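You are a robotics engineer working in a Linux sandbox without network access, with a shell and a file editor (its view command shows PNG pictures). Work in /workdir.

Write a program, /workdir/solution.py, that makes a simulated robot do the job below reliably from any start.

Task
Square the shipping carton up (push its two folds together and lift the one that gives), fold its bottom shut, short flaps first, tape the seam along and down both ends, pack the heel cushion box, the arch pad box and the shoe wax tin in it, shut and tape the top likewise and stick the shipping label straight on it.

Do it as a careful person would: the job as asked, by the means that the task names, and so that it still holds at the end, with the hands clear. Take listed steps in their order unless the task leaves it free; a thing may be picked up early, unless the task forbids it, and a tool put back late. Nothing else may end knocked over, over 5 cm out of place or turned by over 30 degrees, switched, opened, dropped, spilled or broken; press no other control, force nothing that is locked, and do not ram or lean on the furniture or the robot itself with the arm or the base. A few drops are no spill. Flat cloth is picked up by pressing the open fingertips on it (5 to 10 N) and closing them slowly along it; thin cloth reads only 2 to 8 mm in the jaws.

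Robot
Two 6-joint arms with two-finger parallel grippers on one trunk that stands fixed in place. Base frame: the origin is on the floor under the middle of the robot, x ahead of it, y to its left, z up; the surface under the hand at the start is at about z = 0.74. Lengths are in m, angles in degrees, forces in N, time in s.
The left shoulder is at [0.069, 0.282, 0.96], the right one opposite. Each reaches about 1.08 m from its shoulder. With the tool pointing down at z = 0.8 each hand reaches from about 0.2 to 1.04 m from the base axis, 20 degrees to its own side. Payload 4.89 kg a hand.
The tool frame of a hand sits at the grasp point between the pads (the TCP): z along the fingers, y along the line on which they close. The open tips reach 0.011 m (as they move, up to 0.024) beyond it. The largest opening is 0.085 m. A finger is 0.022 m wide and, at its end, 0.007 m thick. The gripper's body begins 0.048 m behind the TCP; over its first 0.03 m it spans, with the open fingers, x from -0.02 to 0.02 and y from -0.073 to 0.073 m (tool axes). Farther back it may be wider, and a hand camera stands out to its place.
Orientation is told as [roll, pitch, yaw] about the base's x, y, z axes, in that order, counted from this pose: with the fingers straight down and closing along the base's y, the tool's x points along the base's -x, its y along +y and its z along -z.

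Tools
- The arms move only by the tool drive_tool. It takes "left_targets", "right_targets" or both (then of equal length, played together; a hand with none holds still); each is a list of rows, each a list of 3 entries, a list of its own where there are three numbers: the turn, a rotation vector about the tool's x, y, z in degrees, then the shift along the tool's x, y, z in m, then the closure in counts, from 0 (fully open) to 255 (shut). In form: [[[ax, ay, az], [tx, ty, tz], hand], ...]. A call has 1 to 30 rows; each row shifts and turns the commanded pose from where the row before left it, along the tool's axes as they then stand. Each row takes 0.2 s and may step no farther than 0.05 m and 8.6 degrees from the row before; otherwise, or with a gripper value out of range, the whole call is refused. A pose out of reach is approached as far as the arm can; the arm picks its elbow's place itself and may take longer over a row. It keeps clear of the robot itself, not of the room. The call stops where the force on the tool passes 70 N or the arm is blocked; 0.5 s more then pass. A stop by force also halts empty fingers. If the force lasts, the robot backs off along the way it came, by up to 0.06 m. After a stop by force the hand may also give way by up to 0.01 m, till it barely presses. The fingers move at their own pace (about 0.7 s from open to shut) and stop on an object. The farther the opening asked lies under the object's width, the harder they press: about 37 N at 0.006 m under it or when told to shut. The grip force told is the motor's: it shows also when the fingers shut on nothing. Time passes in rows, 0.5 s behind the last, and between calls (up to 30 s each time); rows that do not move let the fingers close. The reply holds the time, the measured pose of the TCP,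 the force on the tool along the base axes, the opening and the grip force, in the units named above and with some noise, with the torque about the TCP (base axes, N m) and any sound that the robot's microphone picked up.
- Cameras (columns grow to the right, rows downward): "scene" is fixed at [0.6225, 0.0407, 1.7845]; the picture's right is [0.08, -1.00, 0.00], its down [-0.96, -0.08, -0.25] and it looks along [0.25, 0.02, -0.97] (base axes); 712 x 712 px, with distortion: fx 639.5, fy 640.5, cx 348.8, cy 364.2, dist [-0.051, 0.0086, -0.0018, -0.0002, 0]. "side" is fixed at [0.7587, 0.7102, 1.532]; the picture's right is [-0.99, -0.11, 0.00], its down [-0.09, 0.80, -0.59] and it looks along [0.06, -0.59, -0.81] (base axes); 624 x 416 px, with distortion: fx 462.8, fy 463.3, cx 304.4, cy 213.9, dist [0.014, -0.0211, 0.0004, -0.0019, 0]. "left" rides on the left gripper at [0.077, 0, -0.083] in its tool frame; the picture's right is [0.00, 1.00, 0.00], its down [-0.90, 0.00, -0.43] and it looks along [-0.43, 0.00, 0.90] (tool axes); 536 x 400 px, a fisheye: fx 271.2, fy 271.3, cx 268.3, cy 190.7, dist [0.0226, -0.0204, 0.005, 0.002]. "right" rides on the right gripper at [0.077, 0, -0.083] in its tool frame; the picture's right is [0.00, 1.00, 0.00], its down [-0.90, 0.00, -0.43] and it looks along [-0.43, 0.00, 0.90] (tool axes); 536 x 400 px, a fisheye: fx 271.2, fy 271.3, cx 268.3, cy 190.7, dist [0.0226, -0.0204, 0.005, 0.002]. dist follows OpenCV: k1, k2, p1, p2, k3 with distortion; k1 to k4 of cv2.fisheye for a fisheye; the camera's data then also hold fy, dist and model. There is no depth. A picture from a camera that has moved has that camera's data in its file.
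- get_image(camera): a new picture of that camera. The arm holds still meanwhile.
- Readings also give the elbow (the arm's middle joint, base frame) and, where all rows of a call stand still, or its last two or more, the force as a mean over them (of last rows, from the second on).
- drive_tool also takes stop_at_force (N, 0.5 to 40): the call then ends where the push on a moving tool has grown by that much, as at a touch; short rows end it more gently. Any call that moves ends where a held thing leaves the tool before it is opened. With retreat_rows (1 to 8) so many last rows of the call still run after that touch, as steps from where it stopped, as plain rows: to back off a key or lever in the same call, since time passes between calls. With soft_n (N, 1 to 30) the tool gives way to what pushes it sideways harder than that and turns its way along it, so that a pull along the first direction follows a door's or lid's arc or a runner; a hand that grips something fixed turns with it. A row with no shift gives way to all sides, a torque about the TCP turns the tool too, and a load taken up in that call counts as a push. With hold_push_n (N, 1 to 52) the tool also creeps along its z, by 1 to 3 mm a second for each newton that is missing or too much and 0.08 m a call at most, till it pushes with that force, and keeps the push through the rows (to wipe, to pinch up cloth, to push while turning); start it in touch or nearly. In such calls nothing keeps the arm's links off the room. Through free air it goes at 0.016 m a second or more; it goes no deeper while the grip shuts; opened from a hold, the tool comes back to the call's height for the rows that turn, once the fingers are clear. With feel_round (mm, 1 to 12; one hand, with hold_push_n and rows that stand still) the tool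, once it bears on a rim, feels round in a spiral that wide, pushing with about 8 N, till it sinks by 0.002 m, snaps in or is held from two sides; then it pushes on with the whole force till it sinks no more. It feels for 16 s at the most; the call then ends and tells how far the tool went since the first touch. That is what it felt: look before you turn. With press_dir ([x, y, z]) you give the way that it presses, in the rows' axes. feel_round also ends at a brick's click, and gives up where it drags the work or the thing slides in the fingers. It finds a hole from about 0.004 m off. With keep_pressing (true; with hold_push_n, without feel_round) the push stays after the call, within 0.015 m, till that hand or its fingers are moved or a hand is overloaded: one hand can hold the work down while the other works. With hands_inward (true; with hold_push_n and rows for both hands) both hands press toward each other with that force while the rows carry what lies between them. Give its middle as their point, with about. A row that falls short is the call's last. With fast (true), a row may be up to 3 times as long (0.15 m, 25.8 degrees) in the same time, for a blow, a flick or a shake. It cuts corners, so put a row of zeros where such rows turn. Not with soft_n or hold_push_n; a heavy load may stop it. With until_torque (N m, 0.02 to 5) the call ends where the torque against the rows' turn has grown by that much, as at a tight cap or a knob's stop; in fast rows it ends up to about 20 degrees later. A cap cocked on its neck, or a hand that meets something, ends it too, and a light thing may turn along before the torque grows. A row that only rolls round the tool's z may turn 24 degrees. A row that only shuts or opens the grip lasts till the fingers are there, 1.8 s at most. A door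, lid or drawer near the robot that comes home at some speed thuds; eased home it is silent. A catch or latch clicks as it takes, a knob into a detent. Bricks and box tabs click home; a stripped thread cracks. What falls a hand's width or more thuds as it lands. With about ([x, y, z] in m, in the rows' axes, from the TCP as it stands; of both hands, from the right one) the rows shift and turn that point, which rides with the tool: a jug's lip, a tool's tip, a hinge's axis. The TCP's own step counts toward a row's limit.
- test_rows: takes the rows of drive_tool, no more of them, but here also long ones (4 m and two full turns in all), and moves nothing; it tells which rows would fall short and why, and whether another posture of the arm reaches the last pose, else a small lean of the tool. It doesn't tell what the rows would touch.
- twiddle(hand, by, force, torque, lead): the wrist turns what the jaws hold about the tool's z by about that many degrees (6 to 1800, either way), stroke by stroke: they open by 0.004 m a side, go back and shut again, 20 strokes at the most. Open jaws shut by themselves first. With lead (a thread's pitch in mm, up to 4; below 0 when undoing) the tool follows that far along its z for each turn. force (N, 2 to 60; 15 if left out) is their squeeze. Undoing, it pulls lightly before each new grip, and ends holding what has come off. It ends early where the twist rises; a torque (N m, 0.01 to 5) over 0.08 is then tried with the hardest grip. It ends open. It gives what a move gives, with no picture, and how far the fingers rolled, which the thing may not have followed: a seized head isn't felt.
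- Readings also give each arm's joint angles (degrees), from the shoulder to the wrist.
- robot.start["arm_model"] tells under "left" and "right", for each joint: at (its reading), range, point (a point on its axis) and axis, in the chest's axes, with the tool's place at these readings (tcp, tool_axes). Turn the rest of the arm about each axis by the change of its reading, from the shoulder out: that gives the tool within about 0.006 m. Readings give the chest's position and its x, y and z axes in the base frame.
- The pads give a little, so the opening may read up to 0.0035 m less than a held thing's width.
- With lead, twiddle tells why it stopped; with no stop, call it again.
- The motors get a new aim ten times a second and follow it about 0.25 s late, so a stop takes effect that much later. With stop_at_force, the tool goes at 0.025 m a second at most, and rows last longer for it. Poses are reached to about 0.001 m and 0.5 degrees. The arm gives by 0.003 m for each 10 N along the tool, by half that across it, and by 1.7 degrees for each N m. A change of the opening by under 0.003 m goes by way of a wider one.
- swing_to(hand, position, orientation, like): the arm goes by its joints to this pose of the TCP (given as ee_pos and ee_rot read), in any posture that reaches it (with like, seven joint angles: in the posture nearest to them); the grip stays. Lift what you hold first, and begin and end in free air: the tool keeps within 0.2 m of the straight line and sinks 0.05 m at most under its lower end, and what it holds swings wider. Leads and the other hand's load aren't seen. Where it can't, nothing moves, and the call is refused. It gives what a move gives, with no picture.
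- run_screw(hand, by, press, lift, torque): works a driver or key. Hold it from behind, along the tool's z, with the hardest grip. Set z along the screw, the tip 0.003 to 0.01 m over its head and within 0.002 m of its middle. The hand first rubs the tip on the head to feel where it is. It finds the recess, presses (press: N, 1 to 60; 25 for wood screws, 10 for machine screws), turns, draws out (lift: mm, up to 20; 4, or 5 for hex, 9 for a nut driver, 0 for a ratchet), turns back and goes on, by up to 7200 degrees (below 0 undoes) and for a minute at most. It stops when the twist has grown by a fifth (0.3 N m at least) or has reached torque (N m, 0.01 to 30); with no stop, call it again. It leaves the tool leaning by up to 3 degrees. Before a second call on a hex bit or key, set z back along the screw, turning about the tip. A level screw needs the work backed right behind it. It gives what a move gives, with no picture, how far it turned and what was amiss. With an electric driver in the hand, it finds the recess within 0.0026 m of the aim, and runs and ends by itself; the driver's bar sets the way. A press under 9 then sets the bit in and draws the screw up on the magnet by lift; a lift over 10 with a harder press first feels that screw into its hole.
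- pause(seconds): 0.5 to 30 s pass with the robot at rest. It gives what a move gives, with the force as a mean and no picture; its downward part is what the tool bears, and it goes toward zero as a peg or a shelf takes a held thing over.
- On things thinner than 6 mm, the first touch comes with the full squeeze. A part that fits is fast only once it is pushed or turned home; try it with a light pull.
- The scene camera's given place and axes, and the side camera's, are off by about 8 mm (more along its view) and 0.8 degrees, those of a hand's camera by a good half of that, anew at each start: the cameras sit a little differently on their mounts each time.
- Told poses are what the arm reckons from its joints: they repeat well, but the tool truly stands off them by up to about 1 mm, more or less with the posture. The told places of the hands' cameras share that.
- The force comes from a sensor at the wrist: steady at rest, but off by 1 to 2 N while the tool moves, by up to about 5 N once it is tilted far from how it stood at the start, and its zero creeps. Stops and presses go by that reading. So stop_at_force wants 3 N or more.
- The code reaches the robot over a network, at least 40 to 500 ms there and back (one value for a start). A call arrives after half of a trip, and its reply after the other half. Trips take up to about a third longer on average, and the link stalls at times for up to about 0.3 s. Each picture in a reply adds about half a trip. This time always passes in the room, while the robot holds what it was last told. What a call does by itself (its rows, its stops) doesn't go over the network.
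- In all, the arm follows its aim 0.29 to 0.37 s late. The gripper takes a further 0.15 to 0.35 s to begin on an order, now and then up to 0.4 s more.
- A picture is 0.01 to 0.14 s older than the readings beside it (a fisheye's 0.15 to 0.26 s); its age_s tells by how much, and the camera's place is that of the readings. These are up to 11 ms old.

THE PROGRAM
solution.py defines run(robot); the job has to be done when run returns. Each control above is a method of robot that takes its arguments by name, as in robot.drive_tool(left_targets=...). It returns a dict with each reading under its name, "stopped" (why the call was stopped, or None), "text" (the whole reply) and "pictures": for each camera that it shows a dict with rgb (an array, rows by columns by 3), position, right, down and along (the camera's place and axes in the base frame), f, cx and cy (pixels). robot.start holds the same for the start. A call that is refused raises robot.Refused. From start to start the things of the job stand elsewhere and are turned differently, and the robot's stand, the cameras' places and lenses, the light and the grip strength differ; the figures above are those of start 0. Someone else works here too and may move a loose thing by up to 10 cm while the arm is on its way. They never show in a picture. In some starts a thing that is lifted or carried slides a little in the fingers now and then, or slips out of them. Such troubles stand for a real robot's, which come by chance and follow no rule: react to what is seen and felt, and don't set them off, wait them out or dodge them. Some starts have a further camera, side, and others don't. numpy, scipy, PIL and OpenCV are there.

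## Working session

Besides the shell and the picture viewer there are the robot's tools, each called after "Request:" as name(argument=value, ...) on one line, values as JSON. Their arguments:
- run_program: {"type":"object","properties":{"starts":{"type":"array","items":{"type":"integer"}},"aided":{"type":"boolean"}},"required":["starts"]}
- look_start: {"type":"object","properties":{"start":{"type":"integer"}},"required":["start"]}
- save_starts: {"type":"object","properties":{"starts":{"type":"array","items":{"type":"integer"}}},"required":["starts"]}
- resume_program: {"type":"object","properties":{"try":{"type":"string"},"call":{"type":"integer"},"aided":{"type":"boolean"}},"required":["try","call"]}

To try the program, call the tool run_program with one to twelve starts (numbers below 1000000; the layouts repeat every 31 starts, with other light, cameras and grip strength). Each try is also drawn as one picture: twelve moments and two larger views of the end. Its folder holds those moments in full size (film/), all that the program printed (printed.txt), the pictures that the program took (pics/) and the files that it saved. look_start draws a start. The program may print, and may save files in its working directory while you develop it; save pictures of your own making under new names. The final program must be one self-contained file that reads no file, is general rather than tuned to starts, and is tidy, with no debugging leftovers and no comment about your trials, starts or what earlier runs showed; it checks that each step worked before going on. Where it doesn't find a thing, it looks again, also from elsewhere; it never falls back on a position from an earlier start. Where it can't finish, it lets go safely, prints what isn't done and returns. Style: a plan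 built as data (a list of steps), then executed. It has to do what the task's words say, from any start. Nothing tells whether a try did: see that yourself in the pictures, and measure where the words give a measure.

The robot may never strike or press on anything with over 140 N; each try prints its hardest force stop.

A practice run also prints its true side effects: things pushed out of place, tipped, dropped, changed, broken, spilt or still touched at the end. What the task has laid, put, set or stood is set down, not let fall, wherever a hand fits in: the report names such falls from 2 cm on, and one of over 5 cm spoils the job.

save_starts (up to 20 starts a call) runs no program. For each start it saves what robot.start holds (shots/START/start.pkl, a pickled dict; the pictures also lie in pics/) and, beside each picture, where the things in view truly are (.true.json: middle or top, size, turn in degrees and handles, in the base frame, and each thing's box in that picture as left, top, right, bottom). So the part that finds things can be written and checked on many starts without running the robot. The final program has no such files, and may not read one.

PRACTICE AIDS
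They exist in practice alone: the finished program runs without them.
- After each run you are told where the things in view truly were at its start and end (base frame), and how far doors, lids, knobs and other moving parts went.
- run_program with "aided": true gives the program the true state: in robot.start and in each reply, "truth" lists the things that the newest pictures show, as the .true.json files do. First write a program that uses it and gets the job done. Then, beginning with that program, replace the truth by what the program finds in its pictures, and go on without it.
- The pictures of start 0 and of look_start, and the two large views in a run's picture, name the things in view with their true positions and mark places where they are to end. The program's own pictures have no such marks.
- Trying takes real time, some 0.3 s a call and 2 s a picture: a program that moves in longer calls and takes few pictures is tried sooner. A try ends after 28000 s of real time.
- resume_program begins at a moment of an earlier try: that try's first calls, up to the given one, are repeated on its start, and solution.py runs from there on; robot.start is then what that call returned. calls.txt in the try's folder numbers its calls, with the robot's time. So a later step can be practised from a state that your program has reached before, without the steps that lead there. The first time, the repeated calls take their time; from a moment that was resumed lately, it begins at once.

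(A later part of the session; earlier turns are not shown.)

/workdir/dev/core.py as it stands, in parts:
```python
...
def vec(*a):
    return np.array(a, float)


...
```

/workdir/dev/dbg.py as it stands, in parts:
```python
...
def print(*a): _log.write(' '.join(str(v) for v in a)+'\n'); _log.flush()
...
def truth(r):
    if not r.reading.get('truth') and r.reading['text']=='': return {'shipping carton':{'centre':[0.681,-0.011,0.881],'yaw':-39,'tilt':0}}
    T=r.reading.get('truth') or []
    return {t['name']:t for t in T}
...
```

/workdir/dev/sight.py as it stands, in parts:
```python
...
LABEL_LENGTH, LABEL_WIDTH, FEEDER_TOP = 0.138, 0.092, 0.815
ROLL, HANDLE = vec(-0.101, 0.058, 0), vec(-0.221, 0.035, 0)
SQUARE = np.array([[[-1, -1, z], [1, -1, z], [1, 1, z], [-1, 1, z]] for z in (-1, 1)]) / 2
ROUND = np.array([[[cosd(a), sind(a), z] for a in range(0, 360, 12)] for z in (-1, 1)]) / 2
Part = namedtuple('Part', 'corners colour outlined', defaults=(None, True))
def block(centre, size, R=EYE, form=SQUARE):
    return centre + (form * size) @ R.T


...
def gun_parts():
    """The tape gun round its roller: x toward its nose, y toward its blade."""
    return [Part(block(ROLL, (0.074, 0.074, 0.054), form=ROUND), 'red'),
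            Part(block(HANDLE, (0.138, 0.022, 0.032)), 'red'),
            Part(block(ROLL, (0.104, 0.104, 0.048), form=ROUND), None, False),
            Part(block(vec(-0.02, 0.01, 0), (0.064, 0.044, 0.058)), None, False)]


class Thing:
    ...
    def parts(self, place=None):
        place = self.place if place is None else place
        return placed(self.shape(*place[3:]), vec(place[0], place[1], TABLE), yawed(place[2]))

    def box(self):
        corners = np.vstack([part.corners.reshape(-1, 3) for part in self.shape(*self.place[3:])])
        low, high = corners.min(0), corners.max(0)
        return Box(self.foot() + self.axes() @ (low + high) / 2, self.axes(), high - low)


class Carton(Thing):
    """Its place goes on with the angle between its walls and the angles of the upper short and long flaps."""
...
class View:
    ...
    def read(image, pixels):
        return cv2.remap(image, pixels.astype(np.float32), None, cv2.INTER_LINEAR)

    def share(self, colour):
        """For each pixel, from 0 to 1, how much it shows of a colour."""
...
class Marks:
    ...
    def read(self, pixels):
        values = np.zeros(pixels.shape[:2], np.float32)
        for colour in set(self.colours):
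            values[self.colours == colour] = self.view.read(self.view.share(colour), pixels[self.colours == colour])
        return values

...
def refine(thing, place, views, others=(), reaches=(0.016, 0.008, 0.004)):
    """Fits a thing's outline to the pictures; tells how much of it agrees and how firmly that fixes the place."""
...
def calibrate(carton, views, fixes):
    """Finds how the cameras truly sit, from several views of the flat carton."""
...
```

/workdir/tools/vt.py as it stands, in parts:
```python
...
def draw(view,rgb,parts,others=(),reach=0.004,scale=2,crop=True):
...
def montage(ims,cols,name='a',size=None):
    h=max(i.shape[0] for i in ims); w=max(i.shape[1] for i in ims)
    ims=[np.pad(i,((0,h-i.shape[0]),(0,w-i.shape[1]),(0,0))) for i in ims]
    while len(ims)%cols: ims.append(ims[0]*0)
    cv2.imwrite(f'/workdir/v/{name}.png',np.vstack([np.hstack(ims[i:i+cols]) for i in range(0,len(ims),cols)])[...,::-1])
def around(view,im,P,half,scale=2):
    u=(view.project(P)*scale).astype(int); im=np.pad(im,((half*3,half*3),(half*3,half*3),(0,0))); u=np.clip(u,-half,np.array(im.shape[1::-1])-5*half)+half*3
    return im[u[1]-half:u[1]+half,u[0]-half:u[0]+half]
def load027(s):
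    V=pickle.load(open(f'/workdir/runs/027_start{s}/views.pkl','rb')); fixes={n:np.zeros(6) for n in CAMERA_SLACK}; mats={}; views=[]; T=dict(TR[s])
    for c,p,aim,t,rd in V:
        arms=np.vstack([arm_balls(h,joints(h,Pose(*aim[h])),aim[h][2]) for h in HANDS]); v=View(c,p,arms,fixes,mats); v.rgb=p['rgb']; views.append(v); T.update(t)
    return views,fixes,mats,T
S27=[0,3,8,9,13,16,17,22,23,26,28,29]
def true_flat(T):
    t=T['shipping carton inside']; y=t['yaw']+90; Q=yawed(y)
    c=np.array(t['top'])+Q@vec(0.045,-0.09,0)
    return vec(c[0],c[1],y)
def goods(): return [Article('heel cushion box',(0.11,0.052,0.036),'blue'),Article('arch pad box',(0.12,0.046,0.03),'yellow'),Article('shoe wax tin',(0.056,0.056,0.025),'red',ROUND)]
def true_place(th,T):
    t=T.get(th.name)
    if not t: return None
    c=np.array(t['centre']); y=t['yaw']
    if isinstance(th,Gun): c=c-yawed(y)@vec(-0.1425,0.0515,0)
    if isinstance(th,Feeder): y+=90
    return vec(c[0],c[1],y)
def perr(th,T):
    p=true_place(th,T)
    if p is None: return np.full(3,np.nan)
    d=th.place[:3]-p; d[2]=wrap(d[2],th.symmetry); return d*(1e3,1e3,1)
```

```bash
cd /workdir && cat tools/vt.py; echo; cat /tmp/t3.py; ls runs; echo; tail -n 60 runs/009/solution.py; cat tools/lay.py; cat tools/last.sh tools/grid.py
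```

```text
import pickle,sys,time,glob,json
exec(open('/workdir/dev/core.py').read()); exec(open('/workdir/dev/sight.py').read())
np.set_printoptions(precision=1,suppress=True,linewidth=200)
TR=pickle.load(open('/workdir/tools/truth.pkl','rb'))
def draw(view,rgb,parts,others=(),reach=0.004,scale=2,crop=True):
    im=cv2.resize(rgb,None,fx=scale,fy=scale,interpolation=cv2.INTER_CUBIC).astype(np.float32)
    im*=0.6+0.4*cv2.resize(view.free,im.shape[1::-1])[...,None]; im=im.clip(0,255).astype(np.uint8)
    for m in measured_marks([view],parts,others,reach):
        for p,e,f,s in zip(view.project(m.points),m.edge,m.found,m.seen):
            P=lambda q:(int((q[0]+.5)*scale*16-8),int((q[1]+.5)*scale*16-8))
            if abs(p).max()>3000: continue
            cv2.circle(im,P(p),20,(255,255,255) if f else (255,0,0) if s else (0,0,255),-1,cv2.LINE_AA,4)
            if f: cv2.circle(im,P(e),14,(255,0,255),-1,cv2.LINE_AA,4)
    return im
def montage(ims,cols,name='a',size=None):
    h=max(i.shape[0] for i in ims); w=max(i.shape[1] for i in ims)
    ims=[np.pad(i,((0,h-i.shape[0]),(0,w-i.shape[1]),(0,0))) for i in ims]
    while len(ims)%cols: ims.append(ims[0]*0)
    cv2.imwrite(f'/workdir/v/{name}.png',np.vstack([np.hstack(ims[i:i+cols]) for i in range(0,len(ims),cols)])[...,::-1])
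def around(view,im,P,half,scale=2):
    u=(view.project(P)*scale).astype(int); im=np.pad(im,((half*3,half*3),(half*3,half*3),(0,0))); u=np.clip(u,-half,np.array(im.shape[1::-1])-5*half)+half*3
    return im[u[1]-half:u[1]+half,u[0]-half:u[0]+half]
def load027(s):
    V=pickle.load(open(f'/workdir/runs/027_start{s}/views.pkl','rb')); fixes={n:np.zeros(6) for n in CAMERA_SLACK}; mats={}; views=[]; T=dict(TR[s])
    for c,p,aim,t,rd in V:
        arms=np.vstack([arm_balls(h,joints(h,Pose(*aim[h])),aim[h][2]) for h in HANDS]); v=View(c,p,arms,fixes,mats); v.rgb=p['rgb']; views.append(v); T.update(t)
    return views,fixes,mats,T
S27=[0,3,8,9,13,16,17,22,23,26,28,29]
def true_flat(T):
    t=T['shipping carton inside']; y=t['yaw']+90; Q=yawed(y)
    c=np.array(t['top'])+Q@vec(0.045,-0.09,0)
    return vec(c[0],c[1],y)
def goods(): return [Article('heel cushion box',(0.11,0.052,0.036),'blue'),Article('arch pad box',(0.12,0.046,0.03),'yellow'),Article('shoe wax tin',(0.056,0.056,0.025),'red',ROUND)]
def true_place(th,T):
    t=T.get(th.name)
    if not t: return None
    c=np.array(t['centre']); y=t['yaw']
    if isinstance(th,Gun): c=c-yawed(y)@vec(-0.1425,0.0515,0)
    if isinstance(th,Feeder): y+=90
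    return vec(c[0],c[1],y)
def perr(th,T):
    p=true_place(th,T)
    if p is None: return np.full(3,np.nan)
    d=th.place[:3]-p; d[2]=wrap(d[2],th.symmetry); return d*(1e3,1e3,1)

exec(open('/workdir/tools/vt.py').read())
ims=[]
for s in S27:
    views,fixes,mats,T=load027(s); C=Carton('carton',np.r_[true_flat(T),2,0,0]); calibrate(C,views,fixes); o=[s,(C.place[:3]-true_flat(T))*(1e3,1e3,1)]
    things=[Gun('red tape gun',(0,0,0)),Feeder('shipping label',(0,0,0))]+goods(); t0=time.time()
    for th in things:
        right=isinstance(th,(Gun,Feeder)); vs=[v for v in views[:3] if v.name!=('left' if right else 'right')]
        yaws=np.arange(50,131,8) if isinstance(th,Gun) else np.arange(-60,61,10) if right else np.arange(0,th.symmetry,12)
        pls=search(th,vs,vec(0.82,-0.3 if right else 0.38),(0.2,0.26),yaws)
        fs=[refine(th,p,views) for p in pls]; f=max(fs,key=lambda f:f.share); th.place=f.place
        o+=['|',perr(th,T),' '.join('%.2f'%g.share for g in fs)]
        if s in(3,23,28): v=vs[1]; ims.append(around(v,draw(v,v.rgb,th.parts(),scale=3),th.box().c,170,3))
    print(*o,'%.1f'%(time.time()-t0))
montage(ims,5)
003_start2
004_start2
005_start2
006_start2
007_start2
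008_start2
009_start2
010_start2
011_start2
012_start2
013_start2
014_start2
015_start2
016_start2
017_start2
018_start2
019_start2
020_start2
021_start2
022_start2
023_start2
024_start2
025_start2
026_start2
027_start0
027_start13
027_start16
027_start17
027_start22
027_start23
027_start26
027_start28
027_start29
027_start3
027_start8
027_start9

import pickle,numpy as np,cv2,sys
sys.path.insert(0,'tools')
from cam import *
T=pickle.load(open('tools/truth.pkl','rb'))
ims=[]
for s in range(int(sys.argv[1]),int(sys.argv[2])):
    st=pickle.load(open(f'shots/{s}/start.pkl','rb')); c=Cam(st['pictures']['scene'])
    a=c.ortho(0.74,0.5,1.25,-0.72,0.72,0.003).copy()
    P=lambda x,y:(int((0.72-y)/0.003),int((1.25-x)/0.003))
    for x in np.arange(0.6,1.21,0.1):
        for y in np.arange(-0.6,0.61,0.1): cv2.circle(a,P(x,y),1,(255,255,0),-1)
    cv2.drawMarker(a,P(0.8,0),(255,0,255),cv2.MARKER_CROSS,10)
    cv2.putText(a,str(s),(5,25),0,0.9,(255,255,0),2); ims.append(a[:250,:480])
while len(ims)%4: ims.append(ims[0]*0)
cv2.imwrite('v/a.png',np.vstack([np.hstack(ims[i:i+4]) for i in range(0,len(ims),4)])[...,::-1])
#!/bin/bash
# last.sh cols scale [pattern]
d=$(ls -d /workdir/runs/*/ | tail -1); echo $d; cat $d/log.txt | cut -c1-260; tail -5 $d/printed.txt | cut -c1-200
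python3 /workdir/tools/grid.py a ${1:-3} ${2:-0.8} $(ls $d/pics/*${3}*.png | grep -v /000_)
import sys, cv2, numpy as np, glob
# usage: grid.py out cols scale [crop=x0,y0,x1,y1] files...
out=sys.argv[1]; cols=int(sys.argv[2]); sc=float(sys.argv[3]); a=sys.argv[4:]; crop=None
ims=[]
for f in a:
    if f.startswith('crop='):
        crop=[int(v) for v in f[5:].split(',')] if f[5:] else None; continue
    im=cv2.imread(f)
    if crop: im=im[crop[1]:crop[3],crop[0]:crop[2]]
    im=cv2.resize(im,None,fx=sc,fy=sc,interpolation=cv2.INTER_CUBIC if sc>1 else cv2.INTER_AREA)
    cv2.putText(im,f.split('/')[-1][:-4],(3,14),0,0.5,(0,255,255),1); ims.append(im)
rows=[]
for i in range(0,len(ims),cols):
    r=ims[i:i+cols]; h=max(m.shape[0] for m in r)
    rows.append(np.hstack([np.pad(m,((0,h-m.shape[0]),(0,0),(0,0))) for m in r]))
w=max(r.shape[1] for r in rows)
cv2.imwrite('/workdir/v/'+out+'.png',np.vstack([np.pad(r,((0,0),(0,w-r.shape[1]),(0,0))) for r in rows]))tail: cannot open 'runs/009/solution.py' for reading: No such file or directory
```

```bash
cd /workdir && ls runs/007_start2 runs/009_start2; tail -n 32 runs/007_start2/solution.py; echo -------; tail -n 24 runs/009_start2/solution.py; echo; cat runs/009_start2/printed.txt | cut -c1-220 | head -60
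```

```text
runs/007_start2:
calls.txt
film
film.png
log.txt
pics
printed.txt
solution.py

runs/009_start2:
calls.txt
film
film.png
log.txt
pics
printed.txt
solution.py
        return r['pictures'][cam]
    def truth(s,short=True):
        T=s.last.get('truth') or []
        if isinstance(T,dict): T=T.get('things',T)
        return {t['name']:t for t in T}
    def tell(s,tag=''):
        o=[]
        for n,t in s.truth().items():
            m=n.replace('shipping ','').replace('carton ','')
            if 'now' in t and abs(t['now'])<0.6: pass
            elif 'now' in t: o.append('%s=%.0f'%(''.join(w[0] for w in m.split()),t['now']))
            elif n in s.watch: o.append('%s%s y%s t%s'%(m,t['centre'],t.get('yaw'),t.get('tilt')))
        print('  T',tag,' '.join(sorted(o)))

def tiplen(o): return 0.024-0.057*(1-np.sqrt(1-((o/2-0.005)/0.057)**2))
def at(tip,R,g=255,o=None):
    o=0.085*(1-g/255) if o is None else o
    return (np.asarray(tip,float)-R[:,2]*tiplen(o),R,g)
def run(robot):
    b=Bot(robot)
    RR=lambda a: rot(X,a)@rpy(0,0,-90)
    cx=0.788; yl=0.182; yr=-0.222
    b.move(left=at(V(cx,yl+0.02,0.85),RR(0),100),right=at(V(cx,yr-0.02,0.85),RR(5),100),hold=2)
    b.move(left=at(V(cx,yl+0.02,0.7415),RR(0),100),right=at(V(cx,yr-0.02,0.7435),RR(5),100))
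    b.move(left=(b.p['left']-Y*0.008,None)); b.show('L',['left']); b.tell()
    b.move(right=(b.p['right']+Y*0.04,None),stop_at_force=8); b.show('R'); b.tell()
    b.move(right=(b.p['right']+Y*0.006,None)); b.show('squeeze'); b.tell()
    b.move(right=(b.p['right']+Y*0.0015+Z*0.03,None),step=0.01); b.show('lift'); b.tell()
    for i in range(10):
        b.move(right=(b.p['right']+Y*0.002,None)); b.show('squeeze'); b.tell()
        if abs(b.F('right')[1])>52: break
    b.pic('side'); b.pic('left')
-------
def gapbox(a,c,R,size):
    d=np.abs((a[:,:3]-c)@R)-np.asarray(size)/2
    return (np.linalg.norm(np.maximum(d,0),axis=1)+np.minimum(d.max(1),0)-a[:,3]).min()
def qs(h,p,R,*a,sgn=1):
    q,D,_=ik(h,p,R,sgn); return '%s D%.3f%s'%(np.round(q).astype(int).tolist(),D,'!' if D>0.812 else '')
def run(robot):
    b=Bot(robot,{'left':100,'right':100})
    RR=lambda a,p=0: rot(X,a)@rot(Y,p)@rpy(0,0,-90)
    B=V(0.789,-0.036,0.743)
    def pose(th,a,deep,p=0,over=0.006):
        t=np.radians(th); C=B+V(0,-np.cos(t),np.sin(t))*0.18; R=RR(a,p); n=R[:,0]
        return at(C-n*(0.011+0.003-deep)+R[:,2]*over,R,100)
    for th,a,d in ((18,2,0.010),(25,0,0.006),(35,-5,0.004),(50,-10,0.003),(65,-15,0.003),(78,-18,0.003)):
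        sh=V(-0.02,-0.025,0)*(th>=50); B+=sh
        b.move(right=pose(th,a,d),left=(b.p['left']+sh,None),step=0.01); b.show(th); b.tell()
    b.pic('right')
    b.move(left=[(b.p['left']+Y*0.015,None),(b.p['left']+V(-0.1,0.12,0.14),None)]); b.show('L'); b.tell()
    for th in (90,105,120):
        b.move(right=pose(th,-20,0.003,over=0.008),step=0.01); b.show(th); b.tell()
        if th==120: b.pic('side')
        b.move(right=[pose(th-15,-20,0.002),pose(th-30,-20,0.0),pose(th-45,-15,0.0)],step=0.02); b.show('rel'); b.tell()
        b.pause(2); b.tell()
        if th<120: b.move(right=[pose(th-30,-20,0.002),pose(th-15,-20,0.003),pose(th,-20,0.003)],step=0.02); b.tell()
    b.pause(10); b.tell(); b.pic('side')
```

```bash
cd /workdir && python3 - <<'E'
import re
s=open('dev/sight.py').read()
s=s.replace("ROLL, HANDLE = vec(-0.101, 0.058, 0), vec(-0.221, 0.035, 0)","ROLL, HANDLE = vec(-0.1052, 0.0618, 0), vec(-0.2232, 0.0357, 0)")
s=s.replace("""    return [Part(block(ROLL, (0.074, 0.074, 0.054), form=ROUND), 'red'),
            Part(block(HANDLE, (0.138, 0.022, 0.032)), 'red'),
            Part(block(ROLL, (0.104, 0.104, 0.048), form=ROUND), None, False),
            Part(block(vec(-0.02, 0.01, 0), (0.064, 0.044, 0.058)), None, False)]""","""    return [Part(block(ROLL + 0.025 * Z, (0.0708, 0.0708, 0.0004), form=ROUND), 'red'),
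            Part(block(HANDLE, (0.1325, 0.0172, 0.027)), 'red'),
            Part(block(ROLL, (0.104, 0.104, 0.048), form=ROUND), None, False),
            Part(block(vec(-0.02, 0.01, 0), (0.064, 0.044, 0.058)), None, False)]""")
open('dev/sight.py','w').write(s)
E
time python3 /tmp/t3.py; python3 tools/lay.py 0 16
```

```text
0 [-1.  -0.3 -0.4] | [-0.9  1.   0.1] 0.89 0.89 0.89 | [ 1.2 -0.   0.8] 0.99 0.99 0.99 | [ 2.3  3.4 -0.3] 0.61 0.62 0.31 | [ 1.9  1.6 -0.2] 0.84 0.84 0.84 | [3.8 3.7 0. ] 0.37 0.36 0.18 1.9
3 [ 0.5 -1.1 -0.2] | [-1.3 -1.   0.2] 0.95 0.95 0.95 | [ 0.1 -0.8  0.1] 0.95 0.44 0.44 | [2.9 0.3 0.2] 0.71 0.71 0.54 | [ 2.9 -0.3  0.1] 0.89 0.89 0.89 | [5.5 0.6 0. ] 0.42 0.41 0.42 1.8
8 [ 0.4  0.4 -0.3] | [-0.6  0.8  0. ] 0.95 0.95 0.95 | [0.1 0.5 0.1] 0.98 0.51 0.37 | [ 3.1  2.6 -1.4] 0.76 0.75 0.76 | [ 3.   3.4 -1. ] 0.84 0.85 0.84 | [4.2 5.6 0. ] 0.38 0.37 0.11 1.7
9 [-1.7  1.  -0.2] | [-1.7  1.7 -0.1] 0.96 0.96 0.96 | [-0.6  1.7  0.3] 1.00 1.00 0.17 | [-1.3  2.6  0.9] 0.82 0.82 0.80 | [-0.9  1.5  0.2] 0.90 0.90 0.90 | [2.9 4.5 0. ] 0.42 0.39 0.12 1.7
13 [1.7 0.3 0.3] | [0.5 1.2 0.4] 0.96 0.96 0.96 | [1.8 0.2 0.1] 0.99 0.41 0.99 | [ 2.4  0.7 -0.2] 0.73 0.73 0.74 | [ 2.7  1.5 -0.3] 0.88 0.88 0.88 | [4.1 2.3 0. ] 0.38 0.28 0.23 1.7
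16 [-0.6 -1.4 -0.3] | [-0.7 -1.1  0.4] 0.96 0.96 0.96 | [ 0.9 -0.7 -0.1] 0.97 0.97 0.97 | [0.3 1.1 0.2] 0.83 0.85 0.83 | [ 3.1  3.1 -0.2] 0.64 0.30 0.40 | [3.2 4.6 0. ] 0.41 0.40 0.38 1.7
17 [-0.3 -0.8  0. ] | [-3.   1.3  0.9] 0.96 0.96 0.96 | [ 0.8  0.3 -0.2] 1.00 1.00 0.15 | [-0.6  0.5  1.7] 0.72 0.71 0.72 | [-0.3 -0.5  0.7] 0.86 0.86 0.86 | [3.5 3.2 0. ] 0.40 0.38 0.40 1.6
22 [1.5 0.8 0.6] | [-1.   2.6  1.1] 0.96 0.95 0.96 | [1.9 1.2 0.1] 0.99 0.48 0.99 | [-0.9  1.   1.2] 0.85 0.85 0.85 | [-1.   0.4  1. ] 0.67 0.68 0.68 | [ -9.2 -13.5   0. ] 0.31 0.36 0.37 1.6
23 [1.1 0.6 0.3] | [nan nan nan] 0.93 0.92 0.92 | [ 1.5  0.8 -0.1] 0.99 0.48 0.99 | [ 1.1  2.3 -2. ] 0.78 0.78 0.47 | [-2.6 -1.8  4. ] 0.44 0.26 0.34 | [5.1 7.8 0. ] 0.29 0.29 0.33 1.8
26 [-0.5 -0.   0.1] | [-1.7 -0.4  0.2] 0.96 0.96 0.96 | [-0.9 -0.4 -0. ] 0.99 0.99 0.44 | [0.5 0.6 0.1] 0.69 0.69 0.68 | [ 0.2 -1.3  0.1] 0.88 0.87 0.88 | [1.  2.1 0. ] 0.38 0.37 0.13 1.7
28 [ 0.1 -0.3  0.1] | [-2.1  1.   0.8] 0.93 0.93 0.93 | [-0.2 -0.5 -0.3] 0.99 0.51 0.99 | [1.3 3.5 1.2] 0.74 0.33 0.27 | [-0.1  2.1  0.5] 0.63 0.33 0.36 | [3.2 5.3 0. ] 0.32 0.25 0.13 1.8
29 [-0.1 -0.1 -0.3] | [nan nan nan] 0.96 0.96 0.96 | [1.6 0.1 0.6] 0.99 0.97 0.99 | [2.3 0.6 0.1] 0.90 0.91 0.90 | [2.1 0.7 0.3] 0.83 0.83 0.83 | [2.9 3.1 0. ] 0.36 0.14 0.24 1.8
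real	0m27.646s
user	0m33.391s
sys	0m0.376s
```

```bash
cd /workdir && cat > /tmp/t4.py <<'E'
exec(open('/workdir/tools/vt.py').read())
ims=[]
for s in (3,22,23,28):
    views,fixes,mats,T=load027(s); C=Carton('carton',np.r_[true_flat(T),2,0,0]); calibrate(C,views,fixes)
    th=goods()[2]; th.place[:3]=true_place(th,T)
    for v in [views[i] for i in (0,1,3)]:
        ims.append(around(v,draw(v,v.rgb,th.parts(),scale=5),th.box().c,120,5))
        v2=(np.dstack([v.share('red'),v.share('white'),v.share('printed red')])*255).astype(np.uint8)
        ims.append(around(v,cv2.resize(v2,None,fx=5,fy=5),th.box().c,120,5))
montage(ims,6)
E
python3 /tmp/t4.py; cp v/a.png v/b.png; python3 tools/lay.py 0 16
```

```text
(no output)
```

View /workdir/v/b.png

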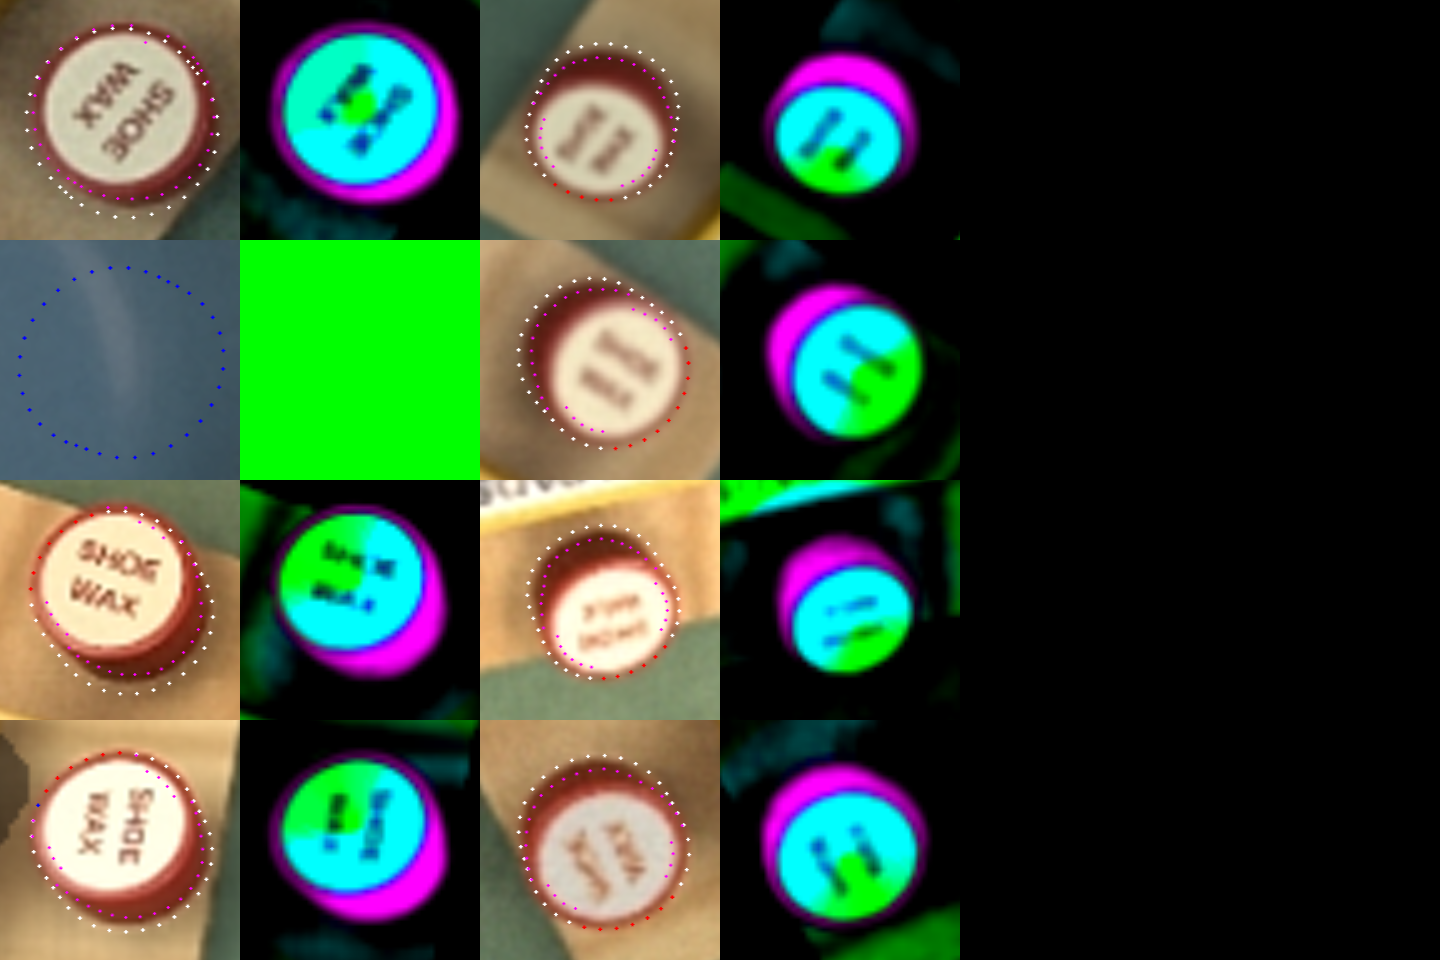

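View /workdir/v/a.png

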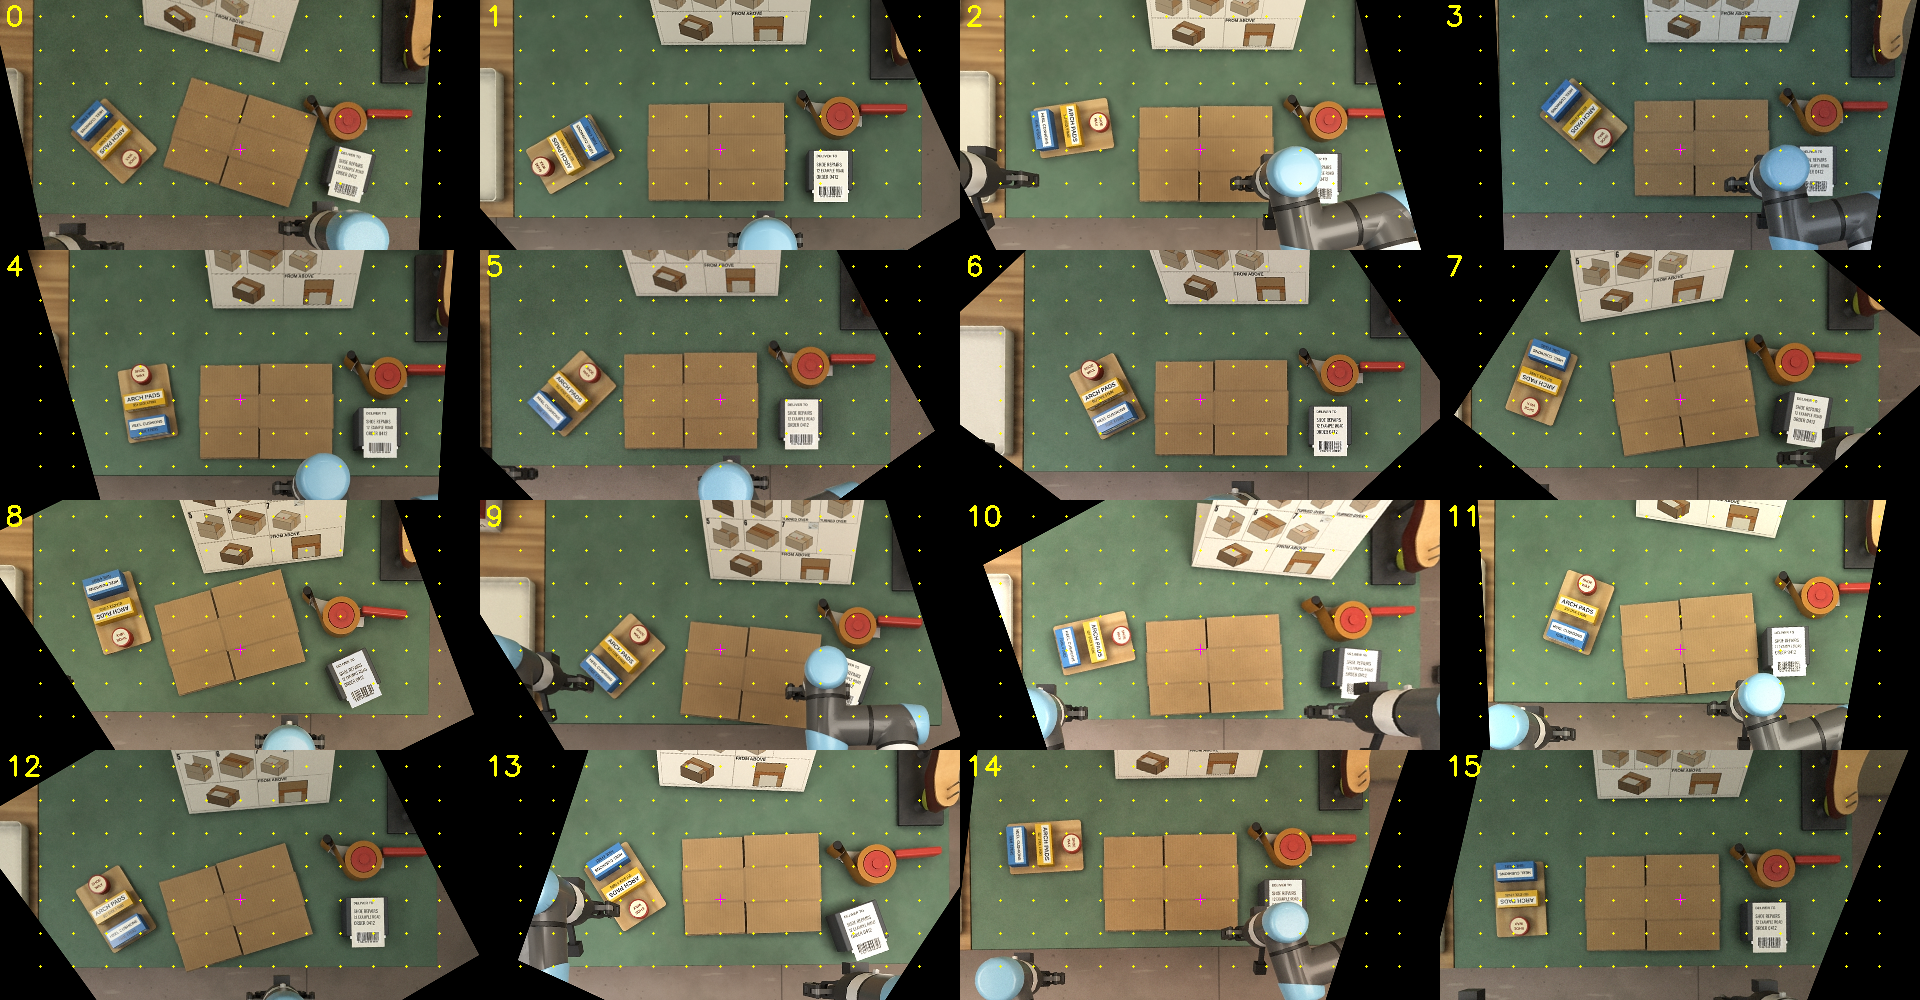

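```bash
cd /workdir && cat > /tmp/t5.py <<'E'
exec(open('/workdir/tools/vt.py').read())
class Tin(Thing):
    spread=(0.05,0.05,0,0.01,0.01,0.01,0.01); symmetry=1
    def shape(s,d,h,dl,hl): return [Part(block(Z*(0.009+h/2),(d,d,h),form=ROUND),'printed red'),Part(block(Z*(0.009+hl),(dl,dl,0.0004),form=ROUND),'white')]
for s in S27:
    views,fixes,mats,T=load027(s); C=Carton('carton',np.r_[true_flat(T),2,0,0]); calibrate(C,views,fixes)
    th=Tin('shoe wax tin',(0,0,0,0.052,0.022,0.045,0.025)); th.place[:3]=true_place(th,T)
    f=refine(th,th.place,views,reaches=(0.004,0.003,0.003)); th.place=f.place
    print(s,perr(th,T),f.place[3:]*1e3,'%.2f'%f.share,T['shoe wax tin']['size'],T['shoe wax tin']['centre'][2],T['shoe wax tin']['yaw'])
E
python3 /tmp/t5.py
```

```text
0 [ 0.  -0.5  0. ] [45.7 23.  44.5 25.2] 0.90 [0.056, 0.056, 0.025] 0.761 136.0
3 [ 1.5 -1.   0. ] [47.4 22.4 45.4 24.2] 0.92 [0.056, 0.056, 0.025] 0.761 138.0
8 [0.4 1.5 0. ] [46.7 24.3 45.1 25.5] 0.91 [0.056, 0.056, 0.025] 0.761 108.0
9 [-1.2  1.2  0. ] [45.9 24.  44.6 25.1] 0.92 [0.056, 0.056, 0.025] 0.761 -134.0
13 [1.5 0.9 0. ] [48.3 21.9 45.3 24.6] 0.89 [0.056, 0.056, 0.025] 0.761 122.0
16 [-0.2 -0.5  0. ] [45.4 22.8 43.8 24.4] 0.85 [0.056, 0.056, 0.025] 0.761 -36.0
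17 [-0.8 -0.5  0. ] [45.9 23.1 44.7 24.8] 0.92 [0.056, 0.056, 0.025] 0.761 -154.0
22 [-1.8 -0.1  0. ] [44.  25.4 45.4 26.3] 0.91 [0.056, 0.056, 0.025] 0.761 63.0
23 [1.7 1.3 0. ] [44.5 25.3 46.1 24.4] 0.87 [0.056, 0.056, 0.025] 0.761 -76.0
26 [-0.  -0.4  0. ] [47.  23.8 45.  25.4] 0.89 [0.056, 0.056, 0.025] 0.761 -109.0
28 [ 0.2 -0.4  0. ] [45.5 23.6 44.8 25.2] 0.93 [0.056, 0.056, 0.025] 0.761 -154.0
29 [1.6 0.9 0. ] [46.9 23.2 46.3 25.1] 0.84 [0.056, 0.056, 0.025] 0.761 59.0
```

```bash
cd /workdir && cut -c1-200 runs/007_start2/log.txt; echo; cut -c1-200 runs/009_start2/log.txt | head -20; echo; cut -c1-200 runs/010_start2/log.txt; python3 - <<'E'
import pickle
T=pickle.load(open('tools/truth.pkl','rb'))
for n,t in T[2].items(): print(n,{k:v for k,v in t.items() if k not in('name','box')})
E
```

```text
L t=6.2 |l 787.7 194.1 761.7 F-0.3 0.5 0.3 o52.4
  T  bw=178 carton[0.788, 0.07, 0.742] y-90.0 t0 lw=2 rw=2
R t=8.1 |l 787.9 196.8 761.6 F-0.4 1.6 0.1 o52.4 |r 788.8 -226.8 763.9 F-0.2 -0.9 -0.8 o52.4 STOP stopped in row 1 (right hand): the force on the tool changed by as muc
  T  bw=178 carton[0.788, 0.076, 0.742] y-90.0 t0 lw=2 rw=2
squeeze t=9.2 |l 788.1 199.6 761.5 F-0.8 8.2 0.2 o52.4 |r 788.4 -223.3 764.1 F0.4 -9.3 -1.3 o52.4
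  T  bw=178 carton[0.788, 0.079, 0.742] y-90.0 t0 lw=2 rw=2
lift t=10.8 |l 788.1 199.8 761.5 F-0.6 8.1 0.4 o52.4 |r 787.8 -222.2 792.7 F-0.6 -8.7 -0.2 o52.4
  T  bw=178 carton[0.788, 0.079, 0.75] y-90.0 t4 lw=2 rw=2
squeeze t=11.9 |l 788.3 200.2 761.5 F-0.6 9.7 0.4 o52.4 |r 788.2 -221.3 793.7 F-0.7 -12.1 -0.3 o52.4
  T  bw=178 carton[0.788, 0.08, 0.75] y-90.0 t4 lw=2 rw=2
squeeze t=13.0 |l 788.1 201.2 761.6 F-0.3 11.7 0.7 o52.4 |r 788.3 -220.3 793.6 F0.1 -13.0 -0.2 o52.4
  T  bw=178 carton[0.788, 0.081, 0.75] y-90.0 t4 lw=2 rw=2
squeeze t=14.1 |l 788.4 202.3 761.4 F-0.9 15.4 1.1 o52.4 |r 788.1 -219.1 793.9 F-0.1 -16.3 -0.4 o52.4
  T  bw=178 carton[0.788, 0.082, 0.75] y-90.0 t4 lw=2 rw=2
squeeze t=15.1 |l 788.5 203.4 761.5 F0.0 17.4 0.7 o52.4 |r 788.9 -217.9 793.7 F-0.5 -19.5 0.6 o52.4
  T  bw=178 carton[0.788, 0.083, 0.75] y-90.0 t4 lw=2 rw=2
squeeze t=16.2 |l 788.6 204.1 761.7 F-0.3 18.9 1.1 o52.4 |r 788.4 -217.0 793.8 F0.0 -22.2 0.8 o52.4
  T  bw=178 carton[0.788, 0.084, 0.75] y-90.0 t4 lw=2 rw=2
squeeze t=17.3 |l 788.8 204.8 761.8 F-0.8 21.4 1.1 o52.4 |r 788.9 -216.2 793.9 F-0.4 -24.1 0.8 o52.4
  T  bw=178 carton[0.789, 0.085, 0.75] y-90.0 t4 lw=2 rw=2
squeeze t=18.4 |l 789.0 205.7 761.6 F-1.1 24.5 1.5 o52.4 |r 788.9 -215.0 793.7 F-0.4 -26.6 0.4 o52.4
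  T  bw=178 carton[0.789, 0.086, 0.75] y-90.0 t4 lw=2 rw=2
squeeze t=19.4 |l 789.0 206.2 761.6 F-1.0 25.9 1.8 o52.4 |r 789.0 -214.4 794.2 F-0.7 -28.9 1.0 o52.4
  T  bw=178 carton[0.789, 0.086, 0.75] y-90.0 t4 lw=2 rw=2
squeeze t=20.5 |l 788.9 206.6 761.9 F-0.7 26.8 1.2 o52.4 |r 789.0 -212.5 794.8 F-0.5 -30.0 3.0 o52.4
  T  bw=168 carton[0.789, 0.086, 0.742] y-90.0 t0 lw=12 rw=12
squeeze t=21.5 |l 788.9 207.4 761.8 F-0.4 29.0 1.2 o52.4 |r 789.5 -211.3 795.2 F-0.8 -32.1 3.5 o52.4
  T  bw=168 carton[0.789, 0.087, 0.742] y-90.0 t0 lw=12 rw=12

18 t=22.8 |l 788.7 206.2 761.7 F-0.2 25.7 0.8 o52.4 |r 788.6 -208.8 812.9 F0.8 -23.0 4.1 o52.4
  T  bw=162 carton[0.789, 0.085, 0.742] y-90.0 t0 lw=18
25 t=24.3 |l 788.6 204.7 761.6 F0.0 20.8 0.6 o52.4 |r 788.2 -202.7 833.8 F0.1 -18.5 5.3 o52.4
  T  bw=155 carton[0.788, 0.084, 0.742] y-90.0 t0 lw=25
35 t=26.0 |l 788.4 203.3 761.6 F-0.2 17.2 0.2 o52.4 |r 788.4 -187.1 863.2 F-2.0 -14.7 5.9 o52.4
  T  bw=145 carton[0.788, 0.082, 0.742] y-90.0 t0 lw=35
50 t=28.5 |l 767.9 176.5 761.2 F0.4 12.3 -1.2 o52.4 |r 768.2 -178.3 899.0 F0.1 -9.6 7.2 o52.4
  T  bw=128 carton[0.768, 0.054, 0.742] y-90.0 t0 lw=52
65 t=30.2 |l 748.9 148.6 763.5 F0.8 7.9 1.8 o52.4 |r 747.9 -162.8 921.5 F-0.2 -6.9 -0.1 o52.1
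  T  bw=111 carton[0.749, 0.023, 0.743] y-90.0 t1 lw=69
78 t=31.9 |l 728.1 124.6 761.7 F-0.7 9.8 -0.6 o52.4 |r 727.7 -149.2 935.1 F1.2 -10.6 0.2 o52.1
  T  bw=75 carton[0.729, -0.079, 0.748] y-90.0 t2 lw=105
L t=34.4 |l 628.3 244.9 899.9 F-1.0 0.0 0.1 o52.4 |r 727.2 -146.0 935.3 F0.4 -2.1 -0.9 o52.1
  T  bw=110 carton[0.725, 0.031, 0.742] y-90.0 t0 lw=70 rw=70
90 t=36.0 |l 628.4 245.1 899.8 F-0.4 -0.3 0.7 o52.4 |r 727.5 -109.2 938.1 F0.6 -0.4 0.6 o52.1
  T  bw=148 carton[0.725, 0.06, 0.742] y-90.0 t0 lw=32 rw=32
rel t=38.7 |l 628.5 244.9 899.9 F-0.7 0.1 0.4 o52.4 |r 727.4 -239.0 884.2 F0.1 0.1 0.7 o52.1
  T  bw=148 carton[0.725, 0.06, 0.742] y-90.0 t0 lw=32 rw=32
  T  bw=148 carton[0.725, 0.06, 0.742] y-90.0 t0 lw=32 rw=32
  T  bw=148 carton[0.725, 0.06, 0.742] y-90.0 t0 lw=32 rw=32

 t=66.0 |l 598.2 69.8 778.8 F1.5 -2.0 1.8 o0.0 |r 719.0 -234.9 843.2 F0.2 0.3 -0.3 o0.0
pin t=67.7 |l 598.3 70.1 765.9 F3.0 -1.7 3.1 o0.0 |r 719.0 -234.9 843.3 F0.0 0.1 -0.5 o0.0 STOP stopped in row 1 (left hand): the force on the tool changed by as much
pin t=68.7 |l 598.1 70.2 765.5 F2.1 -1.0 11.2 o0.0 |r 718.8 -234.9 843.5 F0.1 -0.3 -0.6 o0.0
  T  bw=148 carton[0.727, 0.06, 0.742] y-90.0 t0 ftf=1 lw=32
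90 t=71.4 |l 598.1 70.3 765.5 F2.0 -0.4 11.1 o0.0 |r 719.9 -63.4 925.6 F0.5 -1.5 -0.6 o0.0
  T  bw=90 carton[0.727, 0.06, 0.742] y-90.0 t0 ftf=1 lw=90
rel t=74.1 |l 598.1 70.3 765.5 F2.3 -1.5 11.5 o0.0 |r 718.7 -216.3 841.6 F-0.4 -0.2 0.0 o0.0
  T  bw=147 carton[0.727, 0.06, 0.742] y-90.0 t0 lw=33 rw=33
110 t=77.2 |l 598.1 70.3 765.5 F2.1 -1.4 10.9 o0.0 |r 720.0 -8.6 916.9 F0.3 -1.5 -0.9 o0.0
  T  bw=70 carton[0.727, 0.06, 0.742] y-90.0 t0 ftf=1 lw=110 rw=110
rel t=80.1 |l 598.1 70.3 765.5 F2.4 -1.5 10.5 o0.0 |r 718.8 -216.8 841.8 F0.1 1.0 0.2 o0.0
  T  bw=141 carton[0.727, 0.06, 0.742] y-90.0 t0 lw=39 rw=39
130 t=83.5 |l 598.1 70.3 765.5 F2.2 -1.6 10.5 o0.0 |r 720.0 39.9 889.9 F-1.0 -1.3 0.1 o0.0
  T  bw=49 carton[0.727, 0.06, 0.742] y-90.0 t0 ftf=1 lw=131 rw=131
rel t=86.8 |l 598.1 70.2 765.5 F2.1 -1.8 11.2 o0.0 |r 718.7 -216.7 842.0 F1.0 -0.6 -0.9 o0.0
  T  bw=120 carton[0.727, 0.06, 0.742] y-90.0 t0 lw=60 rw=60
SHORT right [0.719 0.068 0.86 ] [0.7241 0.0629 0.88  ] []
145 t=90.7 |l 598.3 71.0 765.6 F3.8 2.0 9.9 o0.0 |r 724.1 62.9 880.0 F0.7 -22.3 35.9 o0.0
  T  bw=45 carton[0.73, 0.074, 0.742] y-86.0 t0 ftf=1 lw=135 rw=135
SHORT right [ 0.719 -0.217  0.841] [ 0.716  -0.2112  0.82  ] []
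rel t=94.6 |l 598.4 71.0 765.6 F2.5 1.6 11.3 o0.0 |r 716.0 -211.2 820.0 F0.2 -0.3 -0.4 o0.0
  T  bw=102 carton[0.73, 0.075, 0.742] y-86.0 t0 ftf=1 lw=78 rw=78
160 t=98.3 |l 598.5 71.1 766.0 F0.2 -2.5 5.4 o0.0 |r 724.2 77.5 873.2 F-1.6 -3.1 9.3 o0.0 STOP stopped in row 16 (right hand): the force on the tool passed its limit
  T  bw=45 carton[0.736, 0.098, 0.742] y-81.0 t0 ftf=1 lw=135 rw=135
rel t=102.2 |l 598.7 71.1 765.8 F2.1 -2.0 4.6 o0.0 |r 720.1 -217.7 840.3 F0.0 0.2 0.9 o0.0
  T  bw=94 carton[0.736, 0.098, 0.742] y-81.0 t0 ftf=1 lw=86 rw=86
  T  bw=94 carton[0.736, 0.098, 0.742] y-81.0 t0 ftf=1 lw=86 rw=86
shipping carton {'centre': [0.788, 0.07, 0.742], 'size': [0.22, 0.101, 0.004], 'yaw': -90.0, 'tilt': 0, 'foot_top_z': [0.74, 0.743]}
heel cushion box {'centre': [0.853, 0.449, 0.767], 'size': [0.11, 0.052, 0.036], 'yaw': -171.0, 'tilt': 0, 'foot_top_z': [0.749, 0.785]}
shipping carton inside {'top': [0.743, 0.07, 0.833], 'size': [0.208, 0.168], 'yaw': -90.0}
arch pad box {'centre': [0.865, 0.37, 0.764], 'size': [0.12, 0.046, 0.03], 'yaw': -171.0, 'tilt': 0, 'foot_top_z': [0.749, 0.779]}
shoe wax tin {'centre': [0.877, 0.292, 0.761], 'size': [0.056, 0.056, 0.025], 'yaw': -171.0, 'tilt': 0, 'foot_top_z': [0.749, 0.774]}
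shipping label {'centre': [0.709, -0.34, 0.815], 'size': [0.092, 0.138, 0.0], 'yaw': -90.0, 'tilt': 0, 'foot_top_z': [0.815, 0.816]}
shipping carton back bottom flap {'centre': [0.692, -0.11, 0.752], 'handles': [[0.654, -0.146, 0.752]], 'moves': 'turns', 'axis': [0.0, -1.0, 0.0], 'pivot': [0.737, -0.11, 0.752], 'now': 0.0, 'shut_open': [90.0, 0.0]}
shipping carton right bottom flap {'centre': [0.696, -0.13, 0.745], 'handles': [[0.658, -0.101, 0.744]], 'moves': 'turns', 'axis': [0.0, 1.0, -0.03], 'pivot': [0.741, -0.13, 0.745], 'now': -0.0, 'shut_open': [90.0, 0.0]}
shipping carton back wall {'centre': [0.788, -0.11, 0.752], 'moves': 'turns', 'axis': [-1.0, 0.0, 0.0], 'pivot': [0.788, -0.22, 0.75], 'now': 178.0, 'shut_open': [90.0, 0.0]}
shipping carton right wall {'centre': [0.788, -0.13, 0.745], 'moves': 'turns', 'axis': [-1.0, 0.0, 0.0], 'pivot': [0.788, -0.04, 0.743], 'now': 2.0, 'shut_open': [90.0, 0.0]}
label feeder {'centre': [0.723, -0.34, 0.777], 'size': [0.12, 0.118, 0.075], 'yaw': -90.0, 'tilt': 0, 'foot_top_z': [0.74, 0.815]}
shipping carton back top flap {'centre': [0.884, -0.11, 0.752], 'handles': [[0.922, -0.11, 0.752]], 'moves': 'turns', 'axis': [0.0, 1.0, 0.0], 'pivot': [0.839, -0.11, 0.752], 'now': 0.0, 'shut_open': [90.0, 0.0]}
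shipping carton right top flap {'centre': [0.88, -0.13, 0.745], 'handles': [[0.918, -0.13, 0.745]], 'moves': 'turns', 'axis': [0.0, -1.0, 0.03], 'pivot': [0.835, -0.13, 0.745], 'now': -0.0, 'shut_open': [90.0, 0.0]}
shipping carton front bottom flap {'centre': [0.692, 0.07, 0.742], 'handles': [[0.654, 0.106, 0.742]], 'moves': 'turns', 'axis': [0.0, 1.0, 0.0], 'pivot': [0.737, 0.07, 0.742], 'now': 0.0, 'shut_open': [90.0, 0.0]}
shipping carton left bottom flap {'centre': [0.696, 0.09, 0.749], 'handles': [[0.658, 0.061, 0.75]], 'moves': 'turns', 'axis': [0.0, -1.0, 0.03], 'pivot': [0.741, 0.09, 0.749], 'now': 0.0, 'shut_open': [90.0, 0.0]}
shipping carton left wall {'centre': [0.788, 0.09, 0.749], 'moves': 'turns', 'axis': [-1.0, 0.0, 0.0], 'pivot': [0.788, 0.0, 0.75], 'now': 2.0, 'shut_open': [90.0, 0.0]}
```

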